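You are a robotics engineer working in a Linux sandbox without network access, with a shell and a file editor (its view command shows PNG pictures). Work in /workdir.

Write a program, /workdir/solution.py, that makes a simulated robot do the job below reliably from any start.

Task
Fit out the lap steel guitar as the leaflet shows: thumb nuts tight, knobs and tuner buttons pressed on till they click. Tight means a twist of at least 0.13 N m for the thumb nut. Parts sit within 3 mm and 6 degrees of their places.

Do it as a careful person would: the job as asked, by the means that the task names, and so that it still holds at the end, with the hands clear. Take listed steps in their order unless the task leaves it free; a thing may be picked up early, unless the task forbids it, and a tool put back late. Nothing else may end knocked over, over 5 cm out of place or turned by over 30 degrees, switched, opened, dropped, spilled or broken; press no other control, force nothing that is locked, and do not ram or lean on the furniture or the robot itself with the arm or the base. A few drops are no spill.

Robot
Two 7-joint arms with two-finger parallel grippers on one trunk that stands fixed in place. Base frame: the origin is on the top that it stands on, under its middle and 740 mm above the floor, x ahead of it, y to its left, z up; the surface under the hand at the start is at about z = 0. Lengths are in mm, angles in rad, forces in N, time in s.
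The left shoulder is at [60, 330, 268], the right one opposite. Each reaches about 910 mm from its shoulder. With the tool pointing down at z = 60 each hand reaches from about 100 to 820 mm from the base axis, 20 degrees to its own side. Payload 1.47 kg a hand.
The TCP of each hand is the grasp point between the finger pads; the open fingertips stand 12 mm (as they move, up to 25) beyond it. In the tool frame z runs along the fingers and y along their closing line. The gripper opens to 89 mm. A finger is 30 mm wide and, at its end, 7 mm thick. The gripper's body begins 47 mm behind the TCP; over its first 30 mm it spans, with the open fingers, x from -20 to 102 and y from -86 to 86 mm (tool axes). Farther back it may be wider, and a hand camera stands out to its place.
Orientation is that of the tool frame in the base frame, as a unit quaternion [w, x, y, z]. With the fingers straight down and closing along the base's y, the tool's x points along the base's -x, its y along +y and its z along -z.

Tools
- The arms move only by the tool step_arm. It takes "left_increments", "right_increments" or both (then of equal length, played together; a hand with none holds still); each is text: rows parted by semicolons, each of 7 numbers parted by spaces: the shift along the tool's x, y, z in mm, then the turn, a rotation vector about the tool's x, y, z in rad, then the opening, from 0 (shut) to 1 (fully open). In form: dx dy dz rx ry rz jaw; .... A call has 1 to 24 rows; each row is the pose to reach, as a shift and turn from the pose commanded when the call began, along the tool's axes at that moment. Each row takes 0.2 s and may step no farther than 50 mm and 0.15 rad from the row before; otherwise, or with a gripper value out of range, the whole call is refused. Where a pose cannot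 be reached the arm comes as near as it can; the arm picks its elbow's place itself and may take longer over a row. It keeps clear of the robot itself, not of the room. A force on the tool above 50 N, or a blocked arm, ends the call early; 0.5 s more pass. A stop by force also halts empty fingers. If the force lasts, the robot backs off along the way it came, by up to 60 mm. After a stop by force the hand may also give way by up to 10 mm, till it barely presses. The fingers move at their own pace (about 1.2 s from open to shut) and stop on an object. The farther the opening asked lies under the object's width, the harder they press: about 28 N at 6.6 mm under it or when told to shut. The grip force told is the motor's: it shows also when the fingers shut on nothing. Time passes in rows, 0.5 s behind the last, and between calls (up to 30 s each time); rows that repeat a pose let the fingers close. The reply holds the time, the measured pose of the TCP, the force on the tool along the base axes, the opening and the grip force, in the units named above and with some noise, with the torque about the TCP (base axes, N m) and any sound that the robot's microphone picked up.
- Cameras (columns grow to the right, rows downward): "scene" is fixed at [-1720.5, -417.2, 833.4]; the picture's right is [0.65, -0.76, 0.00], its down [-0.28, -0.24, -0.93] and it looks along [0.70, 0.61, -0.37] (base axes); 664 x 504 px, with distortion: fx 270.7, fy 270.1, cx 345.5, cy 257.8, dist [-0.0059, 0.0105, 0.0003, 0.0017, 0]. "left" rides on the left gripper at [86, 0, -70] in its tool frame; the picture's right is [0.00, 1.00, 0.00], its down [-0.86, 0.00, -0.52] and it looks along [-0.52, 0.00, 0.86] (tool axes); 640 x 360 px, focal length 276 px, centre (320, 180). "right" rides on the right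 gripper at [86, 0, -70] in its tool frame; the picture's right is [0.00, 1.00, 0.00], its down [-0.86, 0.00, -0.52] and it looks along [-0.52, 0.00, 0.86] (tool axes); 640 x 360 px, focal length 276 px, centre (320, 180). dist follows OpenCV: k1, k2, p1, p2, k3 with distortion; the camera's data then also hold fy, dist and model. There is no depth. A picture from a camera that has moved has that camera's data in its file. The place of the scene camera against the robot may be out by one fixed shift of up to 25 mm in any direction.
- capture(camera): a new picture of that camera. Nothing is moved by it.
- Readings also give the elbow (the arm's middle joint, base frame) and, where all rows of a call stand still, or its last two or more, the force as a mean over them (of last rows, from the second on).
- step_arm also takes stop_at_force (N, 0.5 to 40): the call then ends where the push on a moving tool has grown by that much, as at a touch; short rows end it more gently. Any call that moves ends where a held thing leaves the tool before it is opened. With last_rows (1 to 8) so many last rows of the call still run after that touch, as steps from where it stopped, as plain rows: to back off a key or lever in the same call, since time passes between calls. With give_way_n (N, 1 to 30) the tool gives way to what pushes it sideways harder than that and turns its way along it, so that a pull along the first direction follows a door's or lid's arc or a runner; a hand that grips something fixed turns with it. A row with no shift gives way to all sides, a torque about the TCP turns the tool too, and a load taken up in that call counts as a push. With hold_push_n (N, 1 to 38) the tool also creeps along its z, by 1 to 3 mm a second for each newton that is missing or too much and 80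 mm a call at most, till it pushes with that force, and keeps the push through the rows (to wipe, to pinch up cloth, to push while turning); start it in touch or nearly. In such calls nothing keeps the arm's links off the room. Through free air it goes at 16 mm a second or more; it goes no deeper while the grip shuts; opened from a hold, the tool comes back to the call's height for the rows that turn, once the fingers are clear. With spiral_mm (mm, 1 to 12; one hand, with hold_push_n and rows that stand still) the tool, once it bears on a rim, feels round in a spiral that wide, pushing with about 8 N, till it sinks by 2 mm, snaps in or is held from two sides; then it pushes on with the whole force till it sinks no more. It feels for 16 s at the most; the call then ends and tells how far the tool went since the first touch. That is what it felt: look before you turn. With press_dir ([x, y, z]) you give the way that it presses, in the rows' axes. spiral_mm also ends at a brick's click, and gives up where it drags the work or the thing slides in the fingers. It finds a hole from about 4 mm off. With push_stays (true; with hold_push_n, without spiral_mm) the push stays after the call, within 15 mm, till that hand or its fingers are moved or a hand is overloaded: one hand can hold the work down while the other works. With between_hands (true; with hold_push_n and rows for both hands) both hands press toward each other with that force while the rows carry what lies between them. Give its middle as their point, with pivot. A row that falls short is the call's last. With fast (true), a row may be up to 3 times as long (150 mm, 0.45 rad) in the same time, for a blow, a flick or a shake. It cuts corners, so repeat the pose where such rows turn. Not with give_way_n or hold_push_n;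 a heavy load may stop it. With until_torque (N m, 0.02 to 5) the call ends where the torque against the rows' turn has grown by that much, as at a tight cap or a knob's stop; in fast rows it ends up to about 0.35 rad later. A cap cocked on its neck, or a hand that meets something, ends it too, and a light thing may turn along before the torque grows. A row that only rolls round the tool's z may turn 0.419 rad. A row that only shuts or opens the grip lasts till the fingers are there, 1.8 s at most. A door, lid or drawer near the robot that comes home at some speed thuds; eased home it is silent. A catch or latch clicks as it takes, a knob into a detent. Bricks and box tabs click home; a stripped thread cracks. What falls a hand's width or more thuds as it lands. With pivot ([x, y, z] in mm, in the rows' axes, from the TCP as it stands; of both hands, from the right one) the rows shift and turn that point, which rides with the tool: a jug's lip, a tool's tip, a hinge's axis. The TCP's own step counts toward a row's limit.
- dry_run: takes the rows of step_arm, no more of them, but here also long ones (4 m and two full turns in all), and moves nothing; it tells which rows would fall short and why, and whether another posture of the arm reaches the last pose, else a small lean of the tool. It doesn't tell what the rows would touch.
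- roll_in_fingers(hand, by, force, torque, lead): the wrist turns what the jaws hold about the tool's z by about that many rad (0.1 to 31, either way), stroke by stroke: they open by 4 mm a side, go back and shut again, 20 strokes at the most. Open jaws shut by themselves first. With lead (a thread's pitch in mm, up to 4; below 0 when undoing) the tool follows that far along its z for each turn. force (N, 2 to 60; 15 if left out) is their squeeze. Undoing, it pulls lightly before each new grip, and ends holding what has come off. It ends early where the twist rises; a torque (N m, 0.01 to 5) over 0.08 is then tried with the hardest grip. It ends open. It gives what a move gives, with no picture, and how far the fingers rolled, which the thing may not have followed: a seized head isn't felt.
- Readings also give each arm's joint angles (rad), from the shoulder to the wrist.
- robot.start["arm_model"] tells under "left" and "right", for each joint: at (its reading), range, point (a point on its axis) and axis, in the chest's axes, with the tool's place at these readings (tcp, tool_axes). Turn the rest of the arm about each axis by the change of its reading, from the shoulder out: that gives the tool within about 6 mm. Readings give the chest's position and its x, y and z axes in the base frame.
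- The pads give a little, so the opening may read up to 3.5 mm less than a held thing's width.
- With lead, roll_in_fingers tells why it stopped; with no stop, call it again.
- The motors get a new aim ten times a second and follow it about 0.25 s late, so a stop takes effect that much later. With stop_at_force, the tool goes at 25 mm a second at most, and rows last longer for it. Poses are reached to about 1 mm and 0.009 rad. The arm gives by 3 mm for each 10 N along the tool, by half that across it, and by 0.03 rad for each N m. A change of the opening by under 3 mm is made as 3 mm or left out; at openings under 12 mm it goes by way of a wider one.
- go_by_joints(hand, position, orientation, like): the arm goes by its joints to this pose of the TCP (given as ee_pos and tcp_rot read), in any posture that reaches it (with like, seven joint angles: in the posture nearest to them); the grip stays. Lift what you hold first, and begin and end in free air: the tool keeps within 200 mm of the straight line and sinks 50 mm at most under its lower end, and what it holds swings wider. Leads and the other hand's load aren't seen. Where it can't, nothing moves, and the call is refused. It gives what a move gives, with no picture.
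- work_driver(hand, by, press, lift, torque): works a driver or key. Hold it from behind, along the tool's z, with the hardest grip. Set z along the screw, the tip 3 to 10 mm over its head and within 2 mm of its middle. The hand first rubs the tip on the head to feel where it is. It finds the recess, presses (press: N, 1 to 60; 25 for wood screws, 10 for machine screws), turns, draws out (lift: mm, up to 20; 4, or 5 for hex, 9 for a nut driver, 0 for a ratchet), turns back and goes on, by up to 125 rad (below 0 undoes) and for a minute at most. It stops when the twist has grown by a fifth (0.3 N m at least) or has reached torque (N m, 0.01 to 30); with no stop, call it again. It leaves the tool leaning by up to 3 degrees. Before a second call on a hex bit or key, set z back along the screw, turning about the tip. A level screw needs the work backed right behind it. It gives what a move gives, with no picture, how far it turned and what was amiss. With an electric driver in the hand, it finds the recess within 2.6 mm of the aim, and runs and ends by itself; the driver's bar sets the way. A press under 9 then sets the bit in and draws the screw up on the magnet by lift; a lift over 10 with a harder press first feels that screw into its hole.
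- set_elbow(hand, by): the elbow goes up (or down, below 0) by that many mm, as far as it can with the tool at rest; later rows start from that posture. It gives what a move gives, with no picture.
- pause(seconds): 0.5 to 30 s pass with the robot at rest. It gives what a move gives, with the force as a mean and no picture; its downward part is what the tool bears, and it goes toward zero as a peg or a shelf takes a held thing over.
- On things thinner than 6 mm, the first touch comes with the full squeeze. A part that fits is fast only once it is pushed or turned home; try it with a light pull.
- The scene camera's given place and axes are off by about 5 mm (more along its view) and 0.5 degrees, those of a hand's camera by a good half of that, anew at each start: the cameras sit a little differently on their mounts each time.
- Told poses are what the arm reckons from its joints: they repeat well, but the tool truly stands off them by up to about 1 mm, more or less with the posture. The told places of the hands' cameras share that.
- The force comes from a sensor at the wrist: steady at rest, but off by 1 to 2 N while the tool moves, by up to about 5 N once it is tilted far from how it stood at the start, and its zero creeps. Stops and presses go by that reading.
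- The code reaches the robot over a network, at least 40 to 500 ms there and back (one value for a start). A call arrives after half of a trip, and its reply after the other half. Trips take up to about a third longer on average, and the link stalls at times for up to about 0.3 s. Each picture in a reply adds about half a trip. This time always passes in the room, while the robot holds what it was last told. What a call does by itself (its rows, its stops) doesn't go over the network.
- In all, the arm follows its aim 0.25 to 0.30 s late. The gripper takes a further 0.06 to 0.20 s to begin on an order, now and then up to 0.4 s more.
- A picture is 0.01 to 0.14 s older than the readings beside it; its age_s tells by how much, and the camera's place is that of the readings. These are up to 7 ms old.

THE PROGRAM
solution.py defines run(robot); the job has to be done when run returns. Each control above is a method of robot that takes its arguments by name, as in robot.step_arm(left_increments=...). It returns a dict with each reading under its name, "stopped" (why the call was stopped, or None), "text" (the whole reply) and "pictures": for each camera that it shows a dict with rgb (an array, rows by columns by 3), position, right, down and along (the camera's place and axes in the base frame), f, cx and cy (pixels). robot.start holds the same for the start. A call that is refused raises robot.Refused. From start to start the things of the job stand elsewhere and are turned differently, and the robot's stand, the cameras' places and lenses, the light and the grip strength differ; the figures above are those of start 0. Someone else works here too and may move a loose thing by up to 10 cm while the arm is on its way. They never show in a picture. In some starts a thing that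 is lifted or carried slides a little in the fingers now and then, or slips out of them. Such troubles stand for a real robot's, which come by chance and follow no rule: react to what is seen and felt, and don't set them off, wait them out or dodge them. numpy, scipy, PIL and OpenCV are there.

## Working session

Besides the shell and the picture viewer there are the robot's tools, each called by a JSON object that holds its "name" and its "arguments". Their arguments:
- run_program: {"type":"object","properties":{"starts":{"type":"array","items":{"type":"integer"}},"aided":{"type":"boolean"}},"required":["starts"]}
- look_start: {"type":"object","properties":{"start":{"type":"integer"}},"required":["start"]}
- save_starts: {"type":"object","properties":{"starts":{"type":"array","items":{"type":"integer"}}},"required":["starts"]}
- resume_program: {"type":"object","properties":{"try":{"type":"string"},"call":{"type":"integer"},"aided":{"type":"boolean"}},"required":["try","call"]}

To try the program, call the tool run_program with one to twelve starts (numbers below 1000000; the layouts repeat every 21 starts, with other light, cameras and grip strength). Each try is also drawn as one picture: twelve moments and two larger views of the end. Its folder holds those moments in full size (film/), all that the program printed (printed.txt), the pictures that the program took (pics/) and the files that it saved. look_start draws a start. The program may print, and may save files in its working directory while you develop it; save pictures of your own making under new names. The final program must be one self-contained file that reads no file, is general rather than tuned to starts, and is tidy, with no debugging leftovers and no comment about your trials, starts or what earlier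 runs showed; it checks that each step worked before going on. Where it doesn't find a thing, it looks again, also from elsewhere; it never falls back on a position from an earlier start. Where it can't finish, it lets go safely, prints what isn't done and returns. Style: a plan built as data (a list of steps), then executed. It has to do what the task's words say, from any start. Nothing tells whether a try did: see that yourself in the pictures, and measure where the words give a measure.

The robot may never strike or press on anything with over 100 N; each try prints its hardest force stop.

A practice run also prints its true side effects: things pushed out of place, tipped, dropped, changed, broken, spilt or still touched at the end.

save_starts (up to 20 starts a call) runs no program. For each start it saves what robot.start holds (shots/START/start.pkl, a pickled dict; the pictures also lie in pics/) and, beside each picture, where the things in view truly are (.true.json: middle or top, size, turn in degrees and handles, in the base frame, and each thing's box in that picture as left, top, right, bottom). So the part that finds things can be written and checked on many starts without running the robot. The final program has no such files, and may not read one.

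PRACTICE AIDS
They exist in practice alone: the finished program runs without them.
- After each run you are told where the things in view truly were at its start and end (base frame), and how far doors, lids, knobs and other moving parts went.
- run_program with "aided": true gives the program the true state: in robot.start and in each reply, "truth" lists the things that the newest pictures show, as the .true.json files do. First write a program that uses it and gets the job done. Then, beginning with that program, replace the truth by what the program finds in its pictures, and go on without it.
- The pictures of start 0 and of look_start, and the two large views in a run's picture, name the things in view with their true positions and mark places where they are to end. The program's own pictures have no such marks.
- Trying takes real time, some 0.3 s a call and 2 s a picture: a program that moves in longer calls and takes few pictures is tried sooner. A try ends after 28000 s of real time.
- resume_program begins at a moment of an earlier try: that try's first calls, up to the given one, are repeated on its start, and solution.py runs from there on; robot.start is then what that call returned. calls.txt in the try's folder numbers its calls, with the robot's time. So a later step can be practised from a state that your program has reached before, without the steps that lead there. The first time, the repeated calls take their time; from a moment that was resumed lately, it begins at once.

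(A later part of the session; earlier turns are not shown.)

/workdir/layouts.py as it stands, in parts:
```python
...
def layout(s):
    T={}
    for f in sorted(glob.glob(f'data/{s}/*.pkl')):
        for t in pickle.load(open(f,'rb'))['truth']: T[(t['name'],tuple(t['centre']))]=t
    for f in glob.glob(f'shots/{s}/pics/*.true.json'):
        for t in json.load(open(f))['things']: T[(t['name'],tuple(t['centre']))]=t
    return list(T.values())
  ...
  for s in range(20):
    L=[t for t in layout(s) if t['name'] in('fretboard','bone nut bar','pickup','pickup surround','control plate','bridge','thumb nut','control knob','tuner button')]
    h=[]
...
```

```bash
cd /workdir; cat > rect.py <<'EOF'
import pickle,numpy as np,cv2
def load(f):
    d=pickle.load(open(f,'rb')); return d
def rect(pic,c,z,hx,hy,s=6,grid=True):
    # image right = -y, up = +x
    ys=c[1]+hy-(np.arange(int(2*hy*s))+.5)/s; xs=c[0]+hx-(np.arange(int(2*hx*s))+.5)/s
    X,Y=np.meshgrid(xs,ys,indexing='ij'); D=np.stack([X,Y,X*0+z],-1)-pic['position']
    w=D@pic['along']; u=pic['cx']+pic['f']*(D@pic['right'])/w-.5; v=pic['cy']+pic['f']*(D@pic['down'])/w-.5
    im=cv2.remap(pic['rgb'][:,:,::-1].copy(),u.astype('f4'),v.astype('f4'),cv2.INTER_CUBIC)
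    if grid:
        for y in range(int(np.ceil((c[1]-hy)/10))*10,int(c[1]+hy),10):
            px=int((c[1]+hy-y)*s); cv2.line(im,(px,0),(px,8),(0,255,255),1)
            if y%20==0: cv2.putText(im,str(y),(px-12,20),0,.38,(0,255,255),1)
        for x in range(int(np.ceil((c[0]-hx)/10))*10,int(c[0]+hx),10):
            px=int((c[0]+hx-x)*s); cv2.line(im,(0,px),(8,px),(0,255,255),1); cv2.putText(im,str(x),(10,px+4),0,.38,(0,255,255),1)
    return im
EOF
cat > t.py <<'EOF'
from rect import *
d='runs/004_start0/'
def sweep(names,c,hx,hy,zs):
    out=[]
    for z in zs:
        g=[]
        for n in names:
            im=cv2.GaussianBlur(np.log(rect(load(d+n+'.pkl')['pic'],c,z,hx,hy,2,False).astype('f4')+10),(0,0),1)
            m=np.hypot(cv2.Sobel(im,-1,1,0),cv2.Sobel(im,-1,0,1)).sum(2); g.append(np.minimum(m,1.0).ravel())
        C=np.corrcoef(g); out.append(C[np.triu_indices(len(g),1)].mean())
    return zs[int(np.argmax(out))],round(max(out),2)
zs=np.arange(0,70,0.5)
print('holes',sweep([f'bodyR1_{j}' for j in range(5)],(372,-306),32,6,zs))
print('pocket',sweep([f'bodyR0_{j}' for j in range(5)],(372,-214),40,16,zs))
print('slot',sweep([f'bodyL1_{j}' for j in range(5)],(372,309),32,8,zs))
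print('blocks',sweep([f'bodyL0_{j}' for j in range(5)],(345,385),14,50,zs))
print('fret',sweep([f'partL3_{j}' for j in range(4)],(260,390),25,40,zs))
print('bridge',sweep([f'partR2_{j}' for j in range(4)],(259,-269),15,44,zs))
a=rect(load(d+'bodyL0_1.pkl')['pic'],(372,350),37,50,100,4.5); b=rect(load(d+'bodyR1_1.pkl')['pic'],(372,-250),37,50,100,4.5)
c=rect(load(d+'bodyR2_1.pkl')['pic'],(410,-140),37,50,100,4.5); e=rect(load(d+'bodyL2_1.pkl')['pic'],(372,260),37,50,100,4.5)
cv2.imwrite('v/a.png',np.vstack([np.hstack([a,b]),np.hstack([e,c])]))
EOF
python3 t.py
```

```text
holes (np.float64(41.5), np.float64(0.39))
pocket (np.float64(41.0), np.float64(0.46))
slot (np.float64(37.0), np.float64(0.76))
blocks (np.float64(47.5), np.float64(0.34))
fret (np.float64(15.5), np.float64(0.62))
bridge (np.float64(12.5), np.float64(0.13))
```

View /workdir/v/a.png

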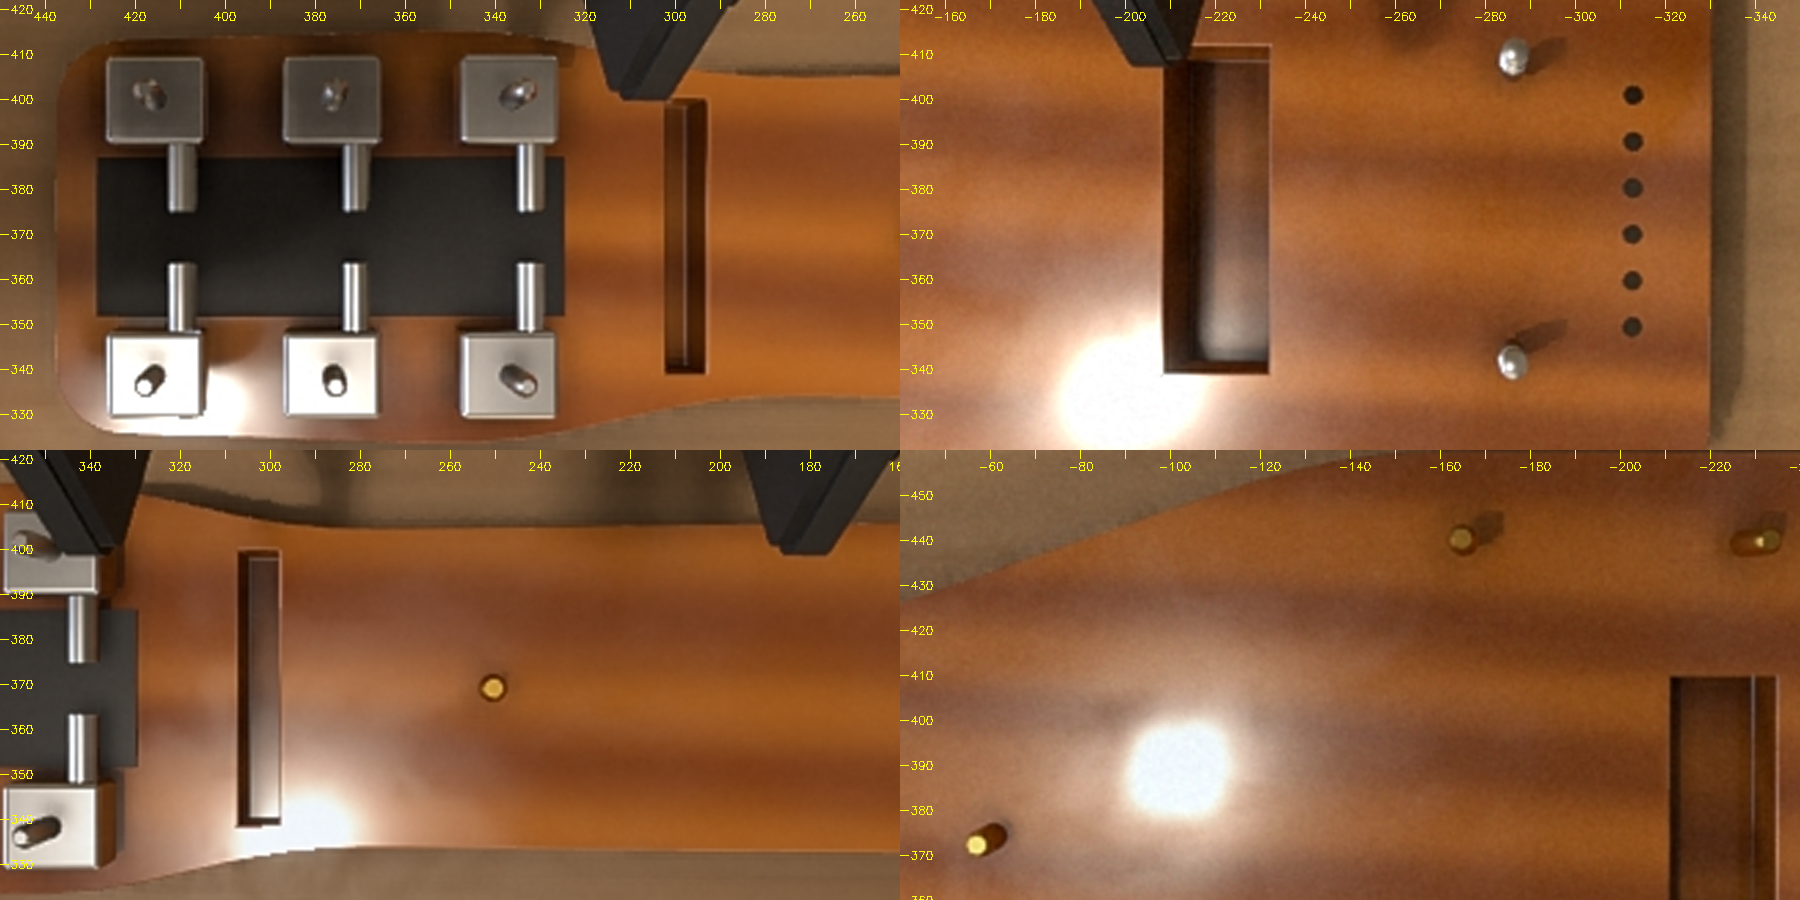

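```bash
cd /workdir; cat > edge0.py <<'EOF'
import numpy as np,cv2,pickle,math
from scipy.spatial.transform import Rotation as Rot
from lib0 import rot,quat_R
UP=np.array([0,0,1.])
# edge rows: point(3) tangent(3) normalA(3) normalB(3) silhouette-only(1)
def line(a,b,na=UP,nb=UP,sil=0,n=None,gap=2.0):
    a,b=np.array(a,float),np.array(b,float); L=np.linalg.norm(b-a); n=n or max(1,round(L/gap))
    t=(np.arange(n)+.5)/n
    return np.hstack([a+t[:,None]*(b-a),np.tile(np.r_[(b-a)/L,na,nb,sil],(n,1))])
def frame(x,y,z,sx,sy,n=(None,None),side=0):
    E=[]
    for s in(-1,1):
        E.append(line([x-sx/2*.9,y+s*sy/2,z],[x+sx/2*.9,y+s*sy/2,z],*([[0,s,0]]*2 if side else [UP,UP]),n=n[0]))
        E.append(line([x+s*sx/2,y-sy/2*.9,z],[x+s*sx/2,y+sy/2*.9,z],*([[s,0,0]]*2 if side else [UP,UP]),n=n[1]))
    return np.vstack(E)
def ring(x,y,z,r,n=12,side=0):
    a=(np.arange(n)+.5)*2*np.pi/n; c,s,o=np.cos(a),np.sin(a),np.zeros(n)
    N=np.stack([c,s,o],1) if side else np.tile(UP,(n,1))
    return np.hstack([np.stack([x+r*c,y+r*s,o+z,-s,c,o],1),N,N,o[:,None]])
def barrel(x,y,z0,z1,r,m=3,n=32):
    E=[]
    for k in range(n):
        a=2*np.pi*k/n; f=lambda b:[np.cos(b),np.sin(b),0]
        E.append(line([x+r*np.cos(a),y+r*np.sin(a),z0],[x+r*np.cos(a),y+r*np.sin(a),z1],f(a-np.pi/n),f(a+np.pi/n),1,n=m))
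    return np.vstack(E)
class V:
    def __init__(s,f):
        d=pickle.load(open(f,'rb')); p=d['pic']; s.name=f; s.d=d; s.rgb=p['rgb']; s.C=np.array(p['position']); s.f=p['f']
        s.R=Rot.from_matrix(np.array([p['right'],p['down'],p['along']]).T).as_matrix(); s.side=d.get('side') or ('left' if 'L' in f.split('/')[-1] else 'right')
        s.im=cv2.GaussianBlur(np.sqrt(s.rgb.astype('f4')+6),(0,0),0.6)
        m=np.zeros((360,640),'u1')
        for sg in(1,-1): cv2.fillPoly(m,[np.int32([(320+sg*a,b) for a,b in[(100,222),(160,222),(290,360),(130,360),(85,290)]])],1)
        s.mask=m
    def cam(s,mount): return s.C+s.R@mount[:3], s.R@Rot.from_rotvec(mount[3:6]).as_matrix()
def proj(P,C,R,f,k=0):
    D=(P-C)@R; n=D[:,:2]/np.maximum(D[:,2:],1); return n*(1+k*(n**2).sum(1,keepdims=True))*f+[319.5,179.5]
def match(v,E,C,R,f,rng,k=0):
    d=C-E[:,:3]; a=(E[:,6:9]*d).sum(1)>0; b=(E[:,9:12]*d).sum(1)>0
    u=proj(E[:,:3],C,R,f,k); t=proj(E[:,:3]+.1*E[:,3:6],C,R,f,k)-u; tl=np.linalg.norm(t,axis=1); t/=tl[:,None]+1e-9
    ok=np.where(E[:,12]>0,a!=b,a|b)&(u[:,0]>8)&(u[:,0]<631)&(u[:,1]>8)&(u[:,1]<351)&(tl>0.04)
    i=np.flatnonzero(ok); i=i[v.mask[u[i,1].astype(int),u[i,0].astype(int)]==0]
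    if not len(i): return i,np.zeros((0,2)),np.zeros((0,2)),np.zeros(0)
    u,t=u[i],t[i]; n=np.stack([-t[:,1],t[:,0]],1); s=np.arange(-rng-1,rng+1.01,.25)
    pr=0
    for o in(-.7,0,.7):
        q=(u[:,None]+n[:,None]*s[None,:,None]+t[:,None]*o).astype('f4'); pr=pr+cv2.remap(v.im,q[...,0],q[...,1],cv2.INTER_CUBIC)/3
    g=np.linalg.norm(pr[:,6:]-pr[:,:-6],axis=2); s=s[3:-3]
    pk=(g[:,1:-1]>=g[:,2:])&(g[:,1:-1]>g[:,:-2]); sc=np.where(pk,g[:,1:-1]*np.exp(-.5*(s[1:-1]/rng)**2),0); j=sc.argmax(1)+1; r=np.arange(len(j))
    den=2*g[r,j]-g[r,j-1]-g[r,j+1]; off=s[j]+.25*np.clip(.5*(g[r,j+1]-g[r,j-1])/np.maximum(den,1e-6),-1,1)
    w=np.where(sc.max(1)>0,g[r,j]**2/(g[r,j]**2+0.8**2),0)
    return i,n,u+n*off[:,None],w
def solve(views,world,cam,x,sig,rngs,x0=None,verbose=False):
    x=np.array(x,float); x0=x.copy() if x0 is None else x0; sig=np.array(sig,float)
    for rng in rngs:
        E=world(x); M=[match(v,E,*cam(v,x)[:3],rng,*cam(v,x)[3:]) for v in views]
        def res(x):
            P=world(x)[:,:3]
            return np.concatenate([((proj(P[i],*cam(v,x))-q)*n).sum(1) for v,(i,n,q,w) in zip(views,M)])
        w=np.concatenate([m[3] for m in M]); r=res(x); J=np.zeros((len(r),len(x)))
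        for k in range(len(x)):
            h=min(sig[k],1)*1e-3; y=x.copy(); y[k]+=h; J[:,k]=(res(y)-r)/h
        d=np.zeros(len(x))
        for _ in range(5):
            e=r+J@d; W=w/(1+(e/(0.2*rng+.1))**2)/0.5**2
            H=J.T@(W[:,None]*J)+np.diag(sig**-2); d=-np.linalg.solve(H,J.T@(W*r)+(x-x0)/sig**2)
        x+=d; e=r+J@d
    if verbose: print('n',len(e),'median px',np.median(np.abs(e[w>.5])).round(3),'inl',((np.abs(e)<.7)*w).mean().round(2))
    return x
def draw(v,E,C,R,f,k=0,S=3):
    i,n,q,w=match(v,E,C,R,f,2,k); im=cv2.resize(v.rgb[:,:,::-1],None,fx=S,fy=S,interpolation=cv2.INTER_CUBIC)
    for u in proj(E[i,:3],C,R,f,k): cv2.circle(im,tuple(np.int32((u+.5)*S)),1,(0,255,0),-1)
    return im
EOF
cat > geo1.py <<'EOF'
from edge0 import *
import sys,glob
np.set_printoptions(suppress=True,precision=2,linewidth=170)
G=dict(zt=40,hy=-365,hs=10,hr=2.2,sy=-340,sx=31,sr=3,py=-275,pw=23.2,pl=71.2,kx=64,k1=-220,k2=-280,kr=3,d1=195,d2=-115,dr=3,ny=245,nw=9,nl=59,b0=272,b1=372,bw=34,ty=320,ts=36,tx=28,tw=20,tl=17,tz=50,tr=2.6,tt=60,st=60,kt=55,dt=45.5,tip=2)
def body(g):
    z=g['zt'];E=[ring(g['hs']*(i-2.5),g['hy'],z,g['hr'],8) for i in range(6)]
    E+=[frame(0,g['py'],z,g['pl'],g['pw'],(30,10)),frame(0,g['ny'],z,g['nl'],g['nw'],(26,4))]
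    E+=[line([-15,y,z],[15,y,z],n=14) for y in(g['b0'],g['b1'])]+[line([-50,-380,z],[50,-380,z],n=30)]
    for s in(-1,1):
        E.append(barrel(s*g['sx'],g['sy'],z+6,56,g['sr'],4))
        for j in(-1,0,1):
            E.append(frame(s*g['tx'],g['ty']+j*g['ts'],g['tz'],g['tl'],g['tw'],(7,8))); E.append(barrel(s*g['tx'],g['ty']+j*g['ts'],52,57,g['tr']))
    for y in('k1','k2'): E+=[barrel(g['kx'],g[y],z+4,52,g['kr'],4),ring(g['kx'],g[y],g['kt'],g['tip'],8)]
    for y in('d1','d2'): E+=[ring(0,g[y],z,g['dr'],10,1),ring(0,g[y],g['dt'],g['tip'],8)]
    return np.vstack(E)
K=list(G)
views=[V(f) for f in sorted(glob.glob('runs/004_start0/body*.pkl'))+glob.glob('data/0/cal*.pkl')]
def world(x):
    E=body(dict(zip(K,x[16:]))); E[:,:2]+=[372,55]; return E
def cam(v,x):
    o=0 if v.side=='left' else 8
    return (*v.cam(x[o:o+6]),v.f*(1+x[o+6]),x[o+7])
x=np.r_[np.zeros(16),[G[k] for k in K]]
m=[4,4,6,.008,.008,.008,1e-6,1e-6]
x=solve(views,world,cam,x,m*2+[1e-3]*len(K),[10,8,6,5,4,3,3],verbose=True); print(x[:16])
x=solve(views,world,cam,x,m*2+[2]*len(K),[3,3,2,2,1.5,1.5,1.5],verbose=True); print(x[:16]*np.tile([1,1,1,57.3,57.3,57.3,100,100],2)); print({k:round(float(v),2) for k,v in zip(K,x[16:])})
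m[6:]=[.02,.02]
x=solve(views,world,cam,x,m*2+[2]*len(K),[2,2,1.5,1.5,1.5],verbose=True); print(x[:16]*np.tile([1,1,1,57.3,57.3,57.3,100,100],2)); print({k:round(float(v),2) for k,v in zip(K,x[16:])})
np.save('geo1.npy',x)
ims=[draw(v,world(x),*cam(v,x))[200:800,510:1410] for v in views if v.name.split('/')[-1][:-4] in('bodyL0_0','bodyL1_2','bodyR1_0','bodyR2_2')]
cv2.imwrite('v/a.png',np.vstack([np.hstack(ims[:2]),np.hstack(ims[2:])]))
EOF
time python3 geo1.py
```

```text
n 8610 median px 0.882 inl 0.36
[-1.59  3.32  2.92  0.01  0.    0.01 -0.   -0.   -0.68 -2.33  1.33  0.    0.01 -0.   -0.   -0.  ]
n 8623 median px 0.309 inl 0.71
[-0.7   1.79  2.78  0.05  0.03  0.08  0.   -0.    2.44 -1.83  1.09  0.16  0.34 -0.05 -0.   -0.  ]
{'zt': 40.11, 'hy': -363.71, 'hs': 10.05, 'hr': 1.99, 'sy': -337.63, 'sx': 30.06, 'sr': 2.53, 'py': -273.28, 'pw': 22.89, 'pl': 70.9, 'kx': 64.57, 'k1': -217.43, 'k2': -277.7, 'kr': 2.73, 'd1': 195.23, 'd2': -114.94, 'dr': 2.95, 'ny': 245.46, 'nw': 8.73, 'nl': 59.8, 'b0': 271.45, 'b1': 371.62, 'bw': 34.0, 'ty': 321.47, 'ts': 35.97, 'tx': 27.97, 'tw': 19.92, 'tl': 18.83, 'tz': 48.38, 'tr': 1.93, 'tt': 60.0, 'st': 60.0, 'kt': 56.04, 'dt': 45.49, 'tip': 1.8}
n 8628 median px 0.292 inl 0.71
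[-0.69  1.27  1.59 -0.12  0.03  0.06  0.87 -0.09  2.42 -1.88  1.52  0.18  0.35 -0.06 -0.18 -0.04]
{'zt': 39.98, 'hy': -363.71, 'hs': 10.05, 'hr': 1.99, 'sy': -337.61, 'sx': 30.06, 'sr': 2.53, 'py': -273.28, 'pw': 22.89, 'pl': 70.92, 'kx': 64.57, 'k1': -217.41, 'k2': -277.66, 'kr': 2.73, 'd1': 195.27, 'd2': -114.97, 'dr': 2.87, 'ny': 245.48, 'nw': 8.74, 'nl': 59.79, 'b0': 271.49, 'b1': 371.63, 'bw': 34.0, 'ty': 321.48, 'ts': 35.97, 'tx': 27.95, 'tw': 19.91, 'tl': 19.09, 'tz': 48.32, 'tr': 1.9, 'tt': 60.0, 'st': 60.0, 'kt': 55.91, 'dt': 45.38, 'tip': 1.81}
real	0m13.939s
user	0m15.934s
sys	0m0.174s
```

View /workdir/v/a.png

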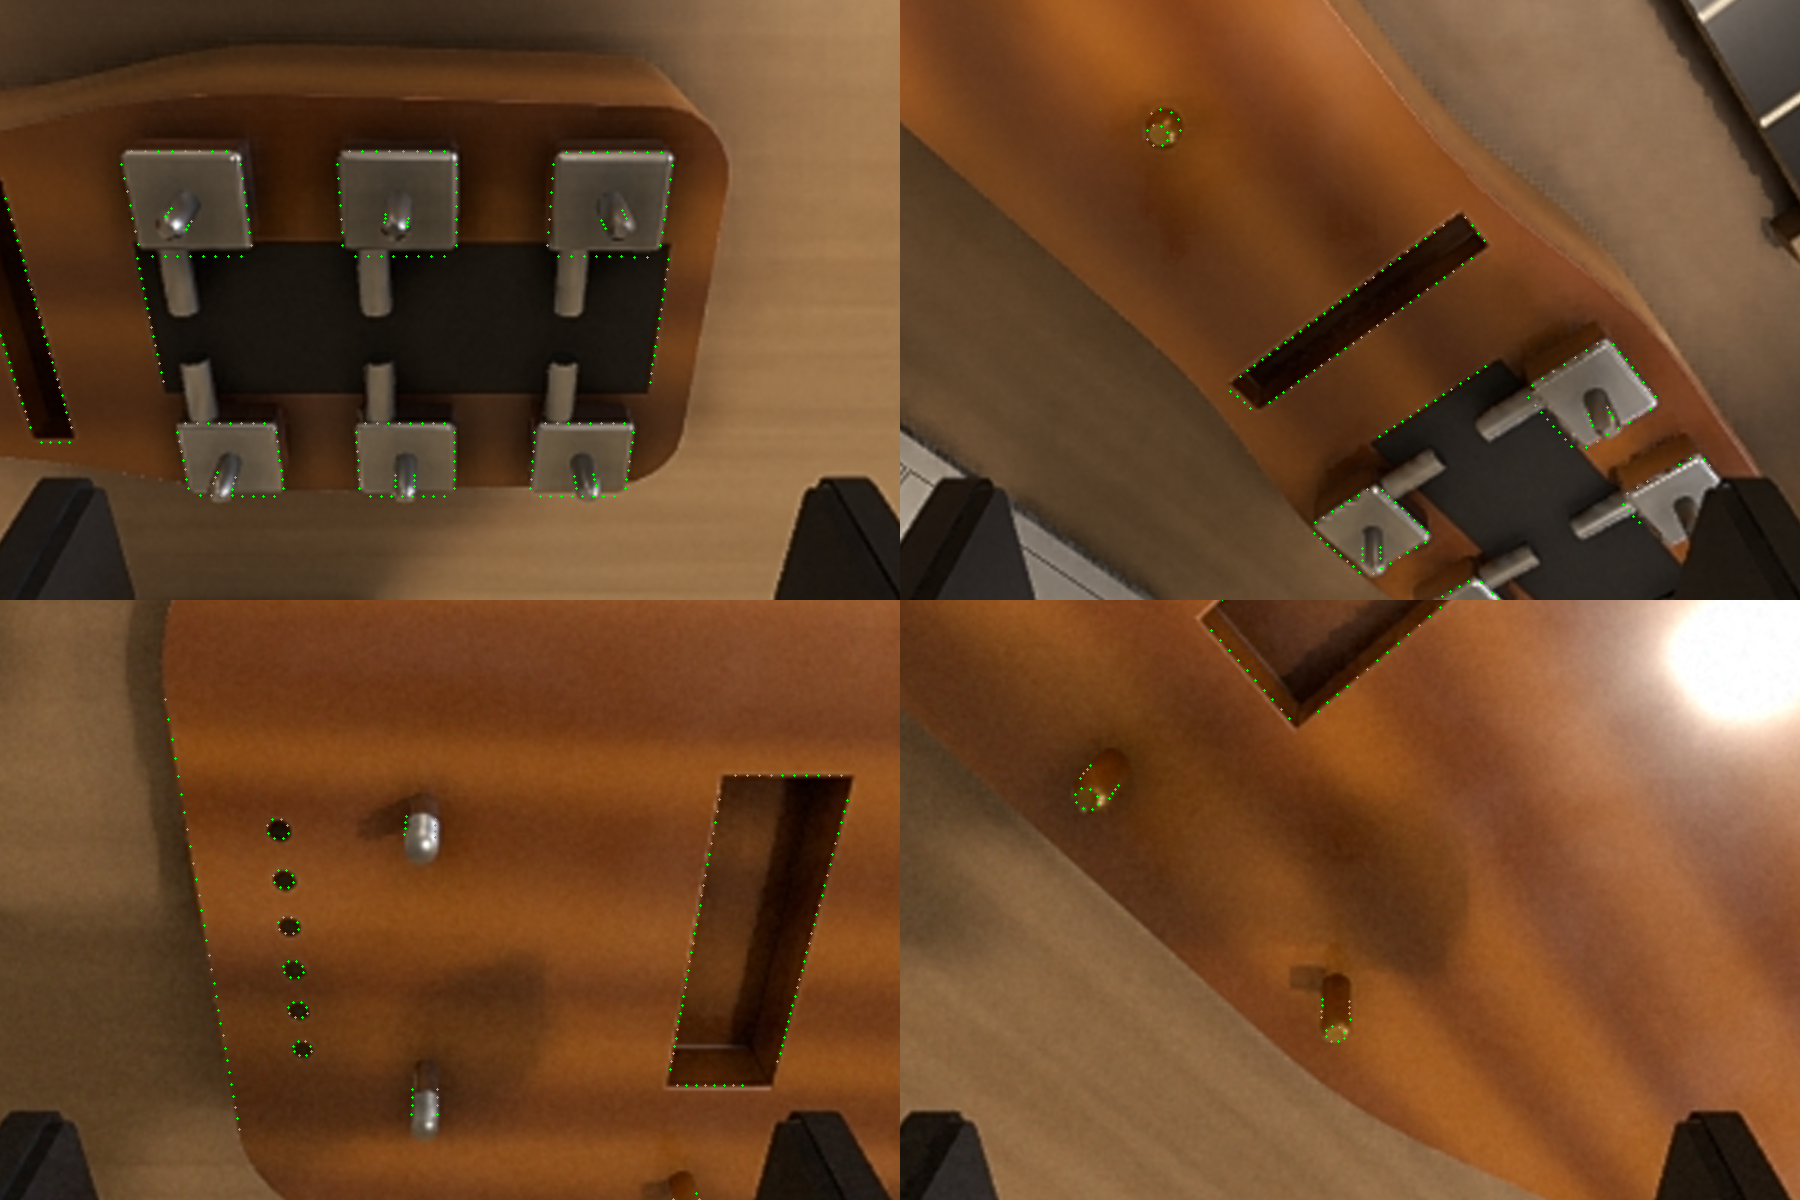

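```bash
cd /workdir; cat > ba.py <<'EOF'
from edge0 import *
import glob,json
np.set_printoptions(suppress=True,precision=2,linewidth=170)
def field(v):
    gx,gy=[cv2.Sobel(v.im,-1,*o)/8 for o in((1,0),(0,1))]
    a,b,c=(gx*gx).sum(2),(gy*gy).sum(2),(gx*gy).sum(2); d=a+b+0.35**2
    return (a-b)/d*(1-v.mask),2*c/d*(1-v.mask)
def coarse(v,E,span=5):
    A,B=field(v); C,R=v.cam(v.m); i,n,q,w=match(v,E,C,R,v.f,2)
    if len(i)<20: return
    c2,s2=n[:,0]**2-n[:,1]**2,2*n[:,0]*n[:,1]; best=(-9,None)
    for dz in np.arange(-6,6.1,1.5):
        u=proj(E[i,:3],C+R[:,2]*dz,R,v.f); z=((E[i,:3]-C)@R)[:,2]
        g=np.arange(-span,span+.1,.5); D=np.stack(np.meshgrid(g,g),-1).reshape(-1,2)
        U=np.rint(u[None]-D[:,None]*v.f/z[None,:,None]).astype(int); x=U[...,0].clip(0,639); y=U[...,1].clip(0,359)
        s=(A[y,x]*c2+B[y,x]*s2).mean(1); k=s.argmax()
        if s[k]>best[0]: best=(s[k],np.r_[D[k],dz])
    v.m[:3]+=best[1]; v.sc=best[0]
def ba(views,model,G,rngs,gsig=2,vs=(0.6,0.003),fixed=(),mount0=None):
    K=list(G); g=np.array([G[k] for k in K],float); g0=g.copy(); groups=sorted({v.grp for v in views}); ng=len(K)
    gs=np.array([1e-4 if k in fixed else gsig for k in K])
    Ms=np.array([3,3,5,.007,.007,.007]); Vs=np.array([vs[0]]*3+[vs[1]]*3); N=ng+6*len(groups)+6*len(views)
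    mount={k:np.mean([v.m for v in views if v.grp==k],0) for k in groups}
    for rng in rngs:
        E=model(dict(zip(K,g))); dE=np.stack([(model(dict(zip(K,g+1e-3*np.eye(ng)[k])))[:,:3]-E[:,:3])/1e-3 for k in range(ng)],-1)
        H=np.zeros((N,N)); b=np.zeros(N); al=[]
        for iv,v in enumerate(views):
            Ev=E.copy(); Ev[:,:3]+=v.off; C,R=v.cam(v.m); i,n,q,w=match(v,Ev,C,R,v.f,rng); P=Ev[i,:3]
            f=lambda P,m:((proj(P,*v.cam(m),v.f)-q)*n).sum(1)
            r=f(P,v.m); Jp=np.stack([(f(P+1e-3*e,v.m)-r)/1e-3 for e in np.eye(3)],1); Jm=np.stack([(f(P,v.m+1e-5*e)-r)/1e-5 for e in np.eye(6)],1)
            J=np.hstack([np.einsum('ij,ijk->ik',Jp,dE[i]),Jm]); W=w/(1+(r/(0.25*rng+.1))**2)/.5**2; al.append(np.abs(r[w>.5]))
            iv6=ng+6*len(groups)+6*iv+np.arange(6); ig=ng+6*groups.index(v.grp)+np.arange(6); ix=np.r_[np.arange(ng),iv6]
            H[np.ix_(ix,ix)]+=J.T@(W[:,None]*J); b[ix]+=J.T@(W*r)
            e=v.m-mount[v.grp]; H[iv6,iv6]+=Vs**-2; H[ig,ig]+=Vs**-2; H[iv6,ig]-=Vs**-2; H[ig,iv6]-=Vs**-2; b[iv6]+=e/Vs**2; b[ig]-=e/Vs**2
        for j,k in enumerate(groups):
            ig=ng+6*j+np.arange(6); H[ig,ig]+=Ms**-2; b[ig]+=mount[k]/Ms**2
        H[np.arange(ng),np.arange(ng)]+=gs**-2; b[:ng]+=(g-g0)/gs**2
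        d=-np.linalg.solve(H,b); g+=d[:ng]
        for j,k in enumerate(groups): mount[k]=mount[k]+d[ng+6*j:ng+6*j+6]
        for iv,v in enumerate(views): v.m=v.m+d[ng+6*len(groups)+6*iv:][:6]
    print('median px',np.median(np.concatenate(al)).round(3),'view dev',np.std([v.m-mount[v.grp] for v in views],0)*[1,1,1,57.3,57.3,57.3])
    return {k:round(float(x),2) for k,x in zip(K,g)},mount
def bodyat(s):
    from layouts import layout
    return np.array([t for t in layout(s) if t['name']=='fretboard'][0]['centre'])+[112,-180,-15]
EOF
cat > geo2.py <<'EOF'
from ba import *
exec(open('geo1.py').read().split('K=list(G)')[0].split('linewidth=170)')[1])
G.update(hy=-364,hr=2,sy=-338,sx=30,sr=2.5,py=-273.5,pw=23,pl=71,kx=64.5,k1=-217.5,k2=-277.5,kr=2.8,ny=245.5,b0=271.5,b1=371.5,ty=321.5,tz=50,tr=2.4,kt=56,tip=1.8)
views=[]
for s in range(20):
    fs=sorted(glob.glob(f'data/{s}/cal*.pkl'))+(sorted(glob.glob('runs/004_start0/body*.pkl')) if s==0 else []); off=bodyat(s)
    for f in fs:
        v=V(f); v.off=off; v.grp=(s,v.side); v.m=np.zeros(6); v.sc=0; E=body(G); E[:,:3]+=off; coarse(v,E); views.append(v)
print(np.percentile([v.sc for v in views],[0,10,50,90]))
G,M=ba(views,body,G,[3,3,2,2,2,1.5,1.5,1.5,1.5,1.5,1.5,1.5]); print(G)
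A=np.array(list(M.values()))*[1,1,1,57.3,57.3,57.3]; print(A.mean(0),A.std(0)); print(A[:6])
for v in views[:12]+views[-12:]: print(v.name[-22:],(v.m-M[v.grp])*[1,1,1,57.3,57.3,57.3])
pickle.dump((G,M,{v.name:v.m for v in views}),open('geo2.pkl','wb'))
EOF
time python3 geo2.py
```

```text
[0.   0.68 0.77 0.85]Traceback (most recent call last):
  File "/workdir/geo2.py", line 10, in <module>
    G,M=ba(views,body,G,[3,3,2,2,2,1.5,1.5,1.5,1.5,1.5,1.5,1.5]); print(G)
        ~~^^^^^^^^^^^^^^^^^^^^^^^^^^^^^^^^^^^^^^^^^^^^^^^^^^^^^^
  File "/workdir/ba.py", line 37, in ba
    H[np.arange(ng),np.arange(ng)]+=gs**-2; b[:ng]+=(g-g0)/gs**2
                                    ~~^^~~
ValueError: Integers to negative integer powers are not allowed.

real	0m10.274s
user	0m9.232s
sys	0m0.986s
```

```bash
cd /workdir; sed -i 's/gs=np.array(\[1e-4 if k in fixed else gsig for k in K\])/gs=np.array([1e-4 if k in fixed else gsig for k in K],float)/' ba.py; time python3 geo2.py
```

```text
[0.   0.68 0.77 0.85]
median px 0.189 view dev [0.35 0.34 0.25 0.06 0.07 0.05]
{'zt': 40.14, 'hy': -363.21, 'hs': 10.03, 'hr': 1.98, 'sy': -337.1, 'sx': 30.01, 'sr': 2.55, 'py': -272.83, 'pw': 22.71, 'pl': 70.84, 'kx': 64.12, 'k1': -217.05, 'k2': -277.05, 'kr': 2.83, 'd1': 195.2, 'd2': -114.65, 'dr': 2.74, 'ny': 245.14, 'nw': 8.52, 'nl': 58.6, 'b0': 271.19, 'b1': 371.1, 'bw': 34.0, 'ty': 321.23, 'ts': 36.0, 'tx': 28.03, 'tw': 20.13, 'tl': 17.91, 'tz': 48.18, 'tr': 2.31, 'tt': 60.0, 'st': 60.0, 'kt': 56.32, 'dt': 45.93, 'tip': 1.83}
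[-0.15  0.31  0.43  0.01  0.07  0.01] [2.05 1.87 3.9  0.15 0.19 0.16]
[[-0.66  1.9   2.81 -0.02 -0.02  0.03]
 [ 2.75 -1.69  1.13  0.24  0.31 -0.12]
 [ 1.24 -0.1  -2.43  0.14  0.34 -0.09]
 [ 1.51  1.43 -2.61 -0.07  0.27 -0.12]
 [ 0.02  1.86  2.72 -0.1   0.11 -0.02]
 [-1.42 -1.41  1.09 -0.08  0.03 -0.07]]
data/0/calL0.pkl [-0.03 -0.78 -0.28  0.06  0.16  0.04]
data/0/calL1.pkl [-0.35 -0.52 -0.06  0.11  0.01  0.01]
data/0/calL2.pkl [ 0.32 -0.58 -0.06 -0.03  0.12 -0.01]
data/0/calR0.pkl [-0.54  0.72  0.03  0.05 -0.06 -0.11]
data/0/calR1.pkl [-0.37  0.43  0.12 -0.11  0.03 -0.02]
data/0/calR2.pkl [-0.42 -0.18 -0.13 -0.06 -0.06 -0.08]
04_start0/bodyL0_0.pkl [-0.27  0.18  0.39  0.03  0.01 -0.02]
04_start0/bodyL0_1.pkl [ 0.08  0.54  0.32 -0.04 -0.03  0.03]
04_start0/bodyL0_2.pkl [-0.26 -0.58 -0.01 -0.09 -0.09  0.02]
04_start0/bodyL0_3.pkl [ 0.34  0.29 -0.03  0.05  0.07 -0.03]
04_start0/bodyL0_4.pkl [ 0.11 -0.06  0.28  0.15 -0.04 -0.09]
04_start0/bodyL1_0.pkl [-0.11  0.29  0.34  0.04 -0.05  0.01]
data/18/calL0.pkl [-0.26  0.28  0.31  0.01 -0.01  0.05]
data/18/calL1.pkl [0.16 0.63 0.39 0.07 0.05 0.01]
data/18/calL2.pkl [-0.09 -0.88 -0.61 -0.04  0.01 -0.02]
data/18/calR0.pkl [ 0.15  0.26  0.01  0.05 -0.04 -0.07]
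data/18/calR1.pkl [ 0.05 -0.28  0.03 -0.05  0.03 -0.01]
data/18/calR2.pkl [-0.29  0.11 -0.09 -0.02  0.02  0.  ]
data/19/calL0.pkl [ 0.27  0.24 -0.04  0.12  0.01  0.01]
data/19/calL1.pkl [-0.29 -0.58 -0.22  0.05 -0.   -0.  ]
data/19/calL2.pkl [ 0.04  0.37  0.23 -0.12 -0.02  0.02]
data/19/calR0.pkl [ 0.08  0.23 -0.06  0.08 -0.02 -0.03]
data/19/calR1.pkl [-0.23 -0.38 -0.08  0.    0.04  0.03]
data/19/calR2.pkl [ 0.14  0.17  0.05 -0.06 -0.07  0.01]
real	0m18.041s
user	0m17.180s
sys	0m0.882s
```

```bash
cd /workdir
cat > t.py <<'EOF'
from ba import *
from rect import rect
G,M,_=pickle.load(open('geo2.pkl','rb'))
def pic(n):
    v=V('runs/004_start0/'+n+'.pkl'); C,R=v.cam(M[(0,v.side)])
    return dict(position=C,right=R[:,0],down=R[:,1],along=R[:,2],f=v.f,cx=320,cy=180,rgb=v.rgb)
a=np.hstack([rect(pic('partL3_1'),(260,335),18,34,110,4),rect(pic('partL4_1'),(260,130),18,34,110,4)])
b=np.hstack([rect(pic('partR2_1'),(259,-269),11,25,55,8),rect(pic('partR1_2'),(118,-142),16,50,55,4),rect(pic('partR3_1'),(212,-254),14,12.5,13.75,16)])
# side views of the round parts and the bridge
def crop(n,P,h=30,S=7):
    v=V('runs/004_start0/'+n+'.pkl'); u=proj(np.array([P],float),*v.cam(M[(0,v.side)]),v.f)[0].astype(int)
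    return cv2.resize(v.rgb[u[1]-22:u[1]+22,u[0]-h:u[0]+h,::-1],None,fx=S,fy=S,interpolation=cv2.INTER_CUBIC)
c=np.hstack([crop('partL2_0',(172,26,9)),crop('partL1_0',(193,185,10)),crop('partR3_0',(212,-254,7)),crop('partR3_2',(259,-269,9))]); c=np.pad(c,((0,0),(0,1760-c.shape[1]),(0,0)))
cv2.imwrite('v/a.png',np.vstack([a,b,c]))
EOF
python3 t.py
```

```text
(no output)
```

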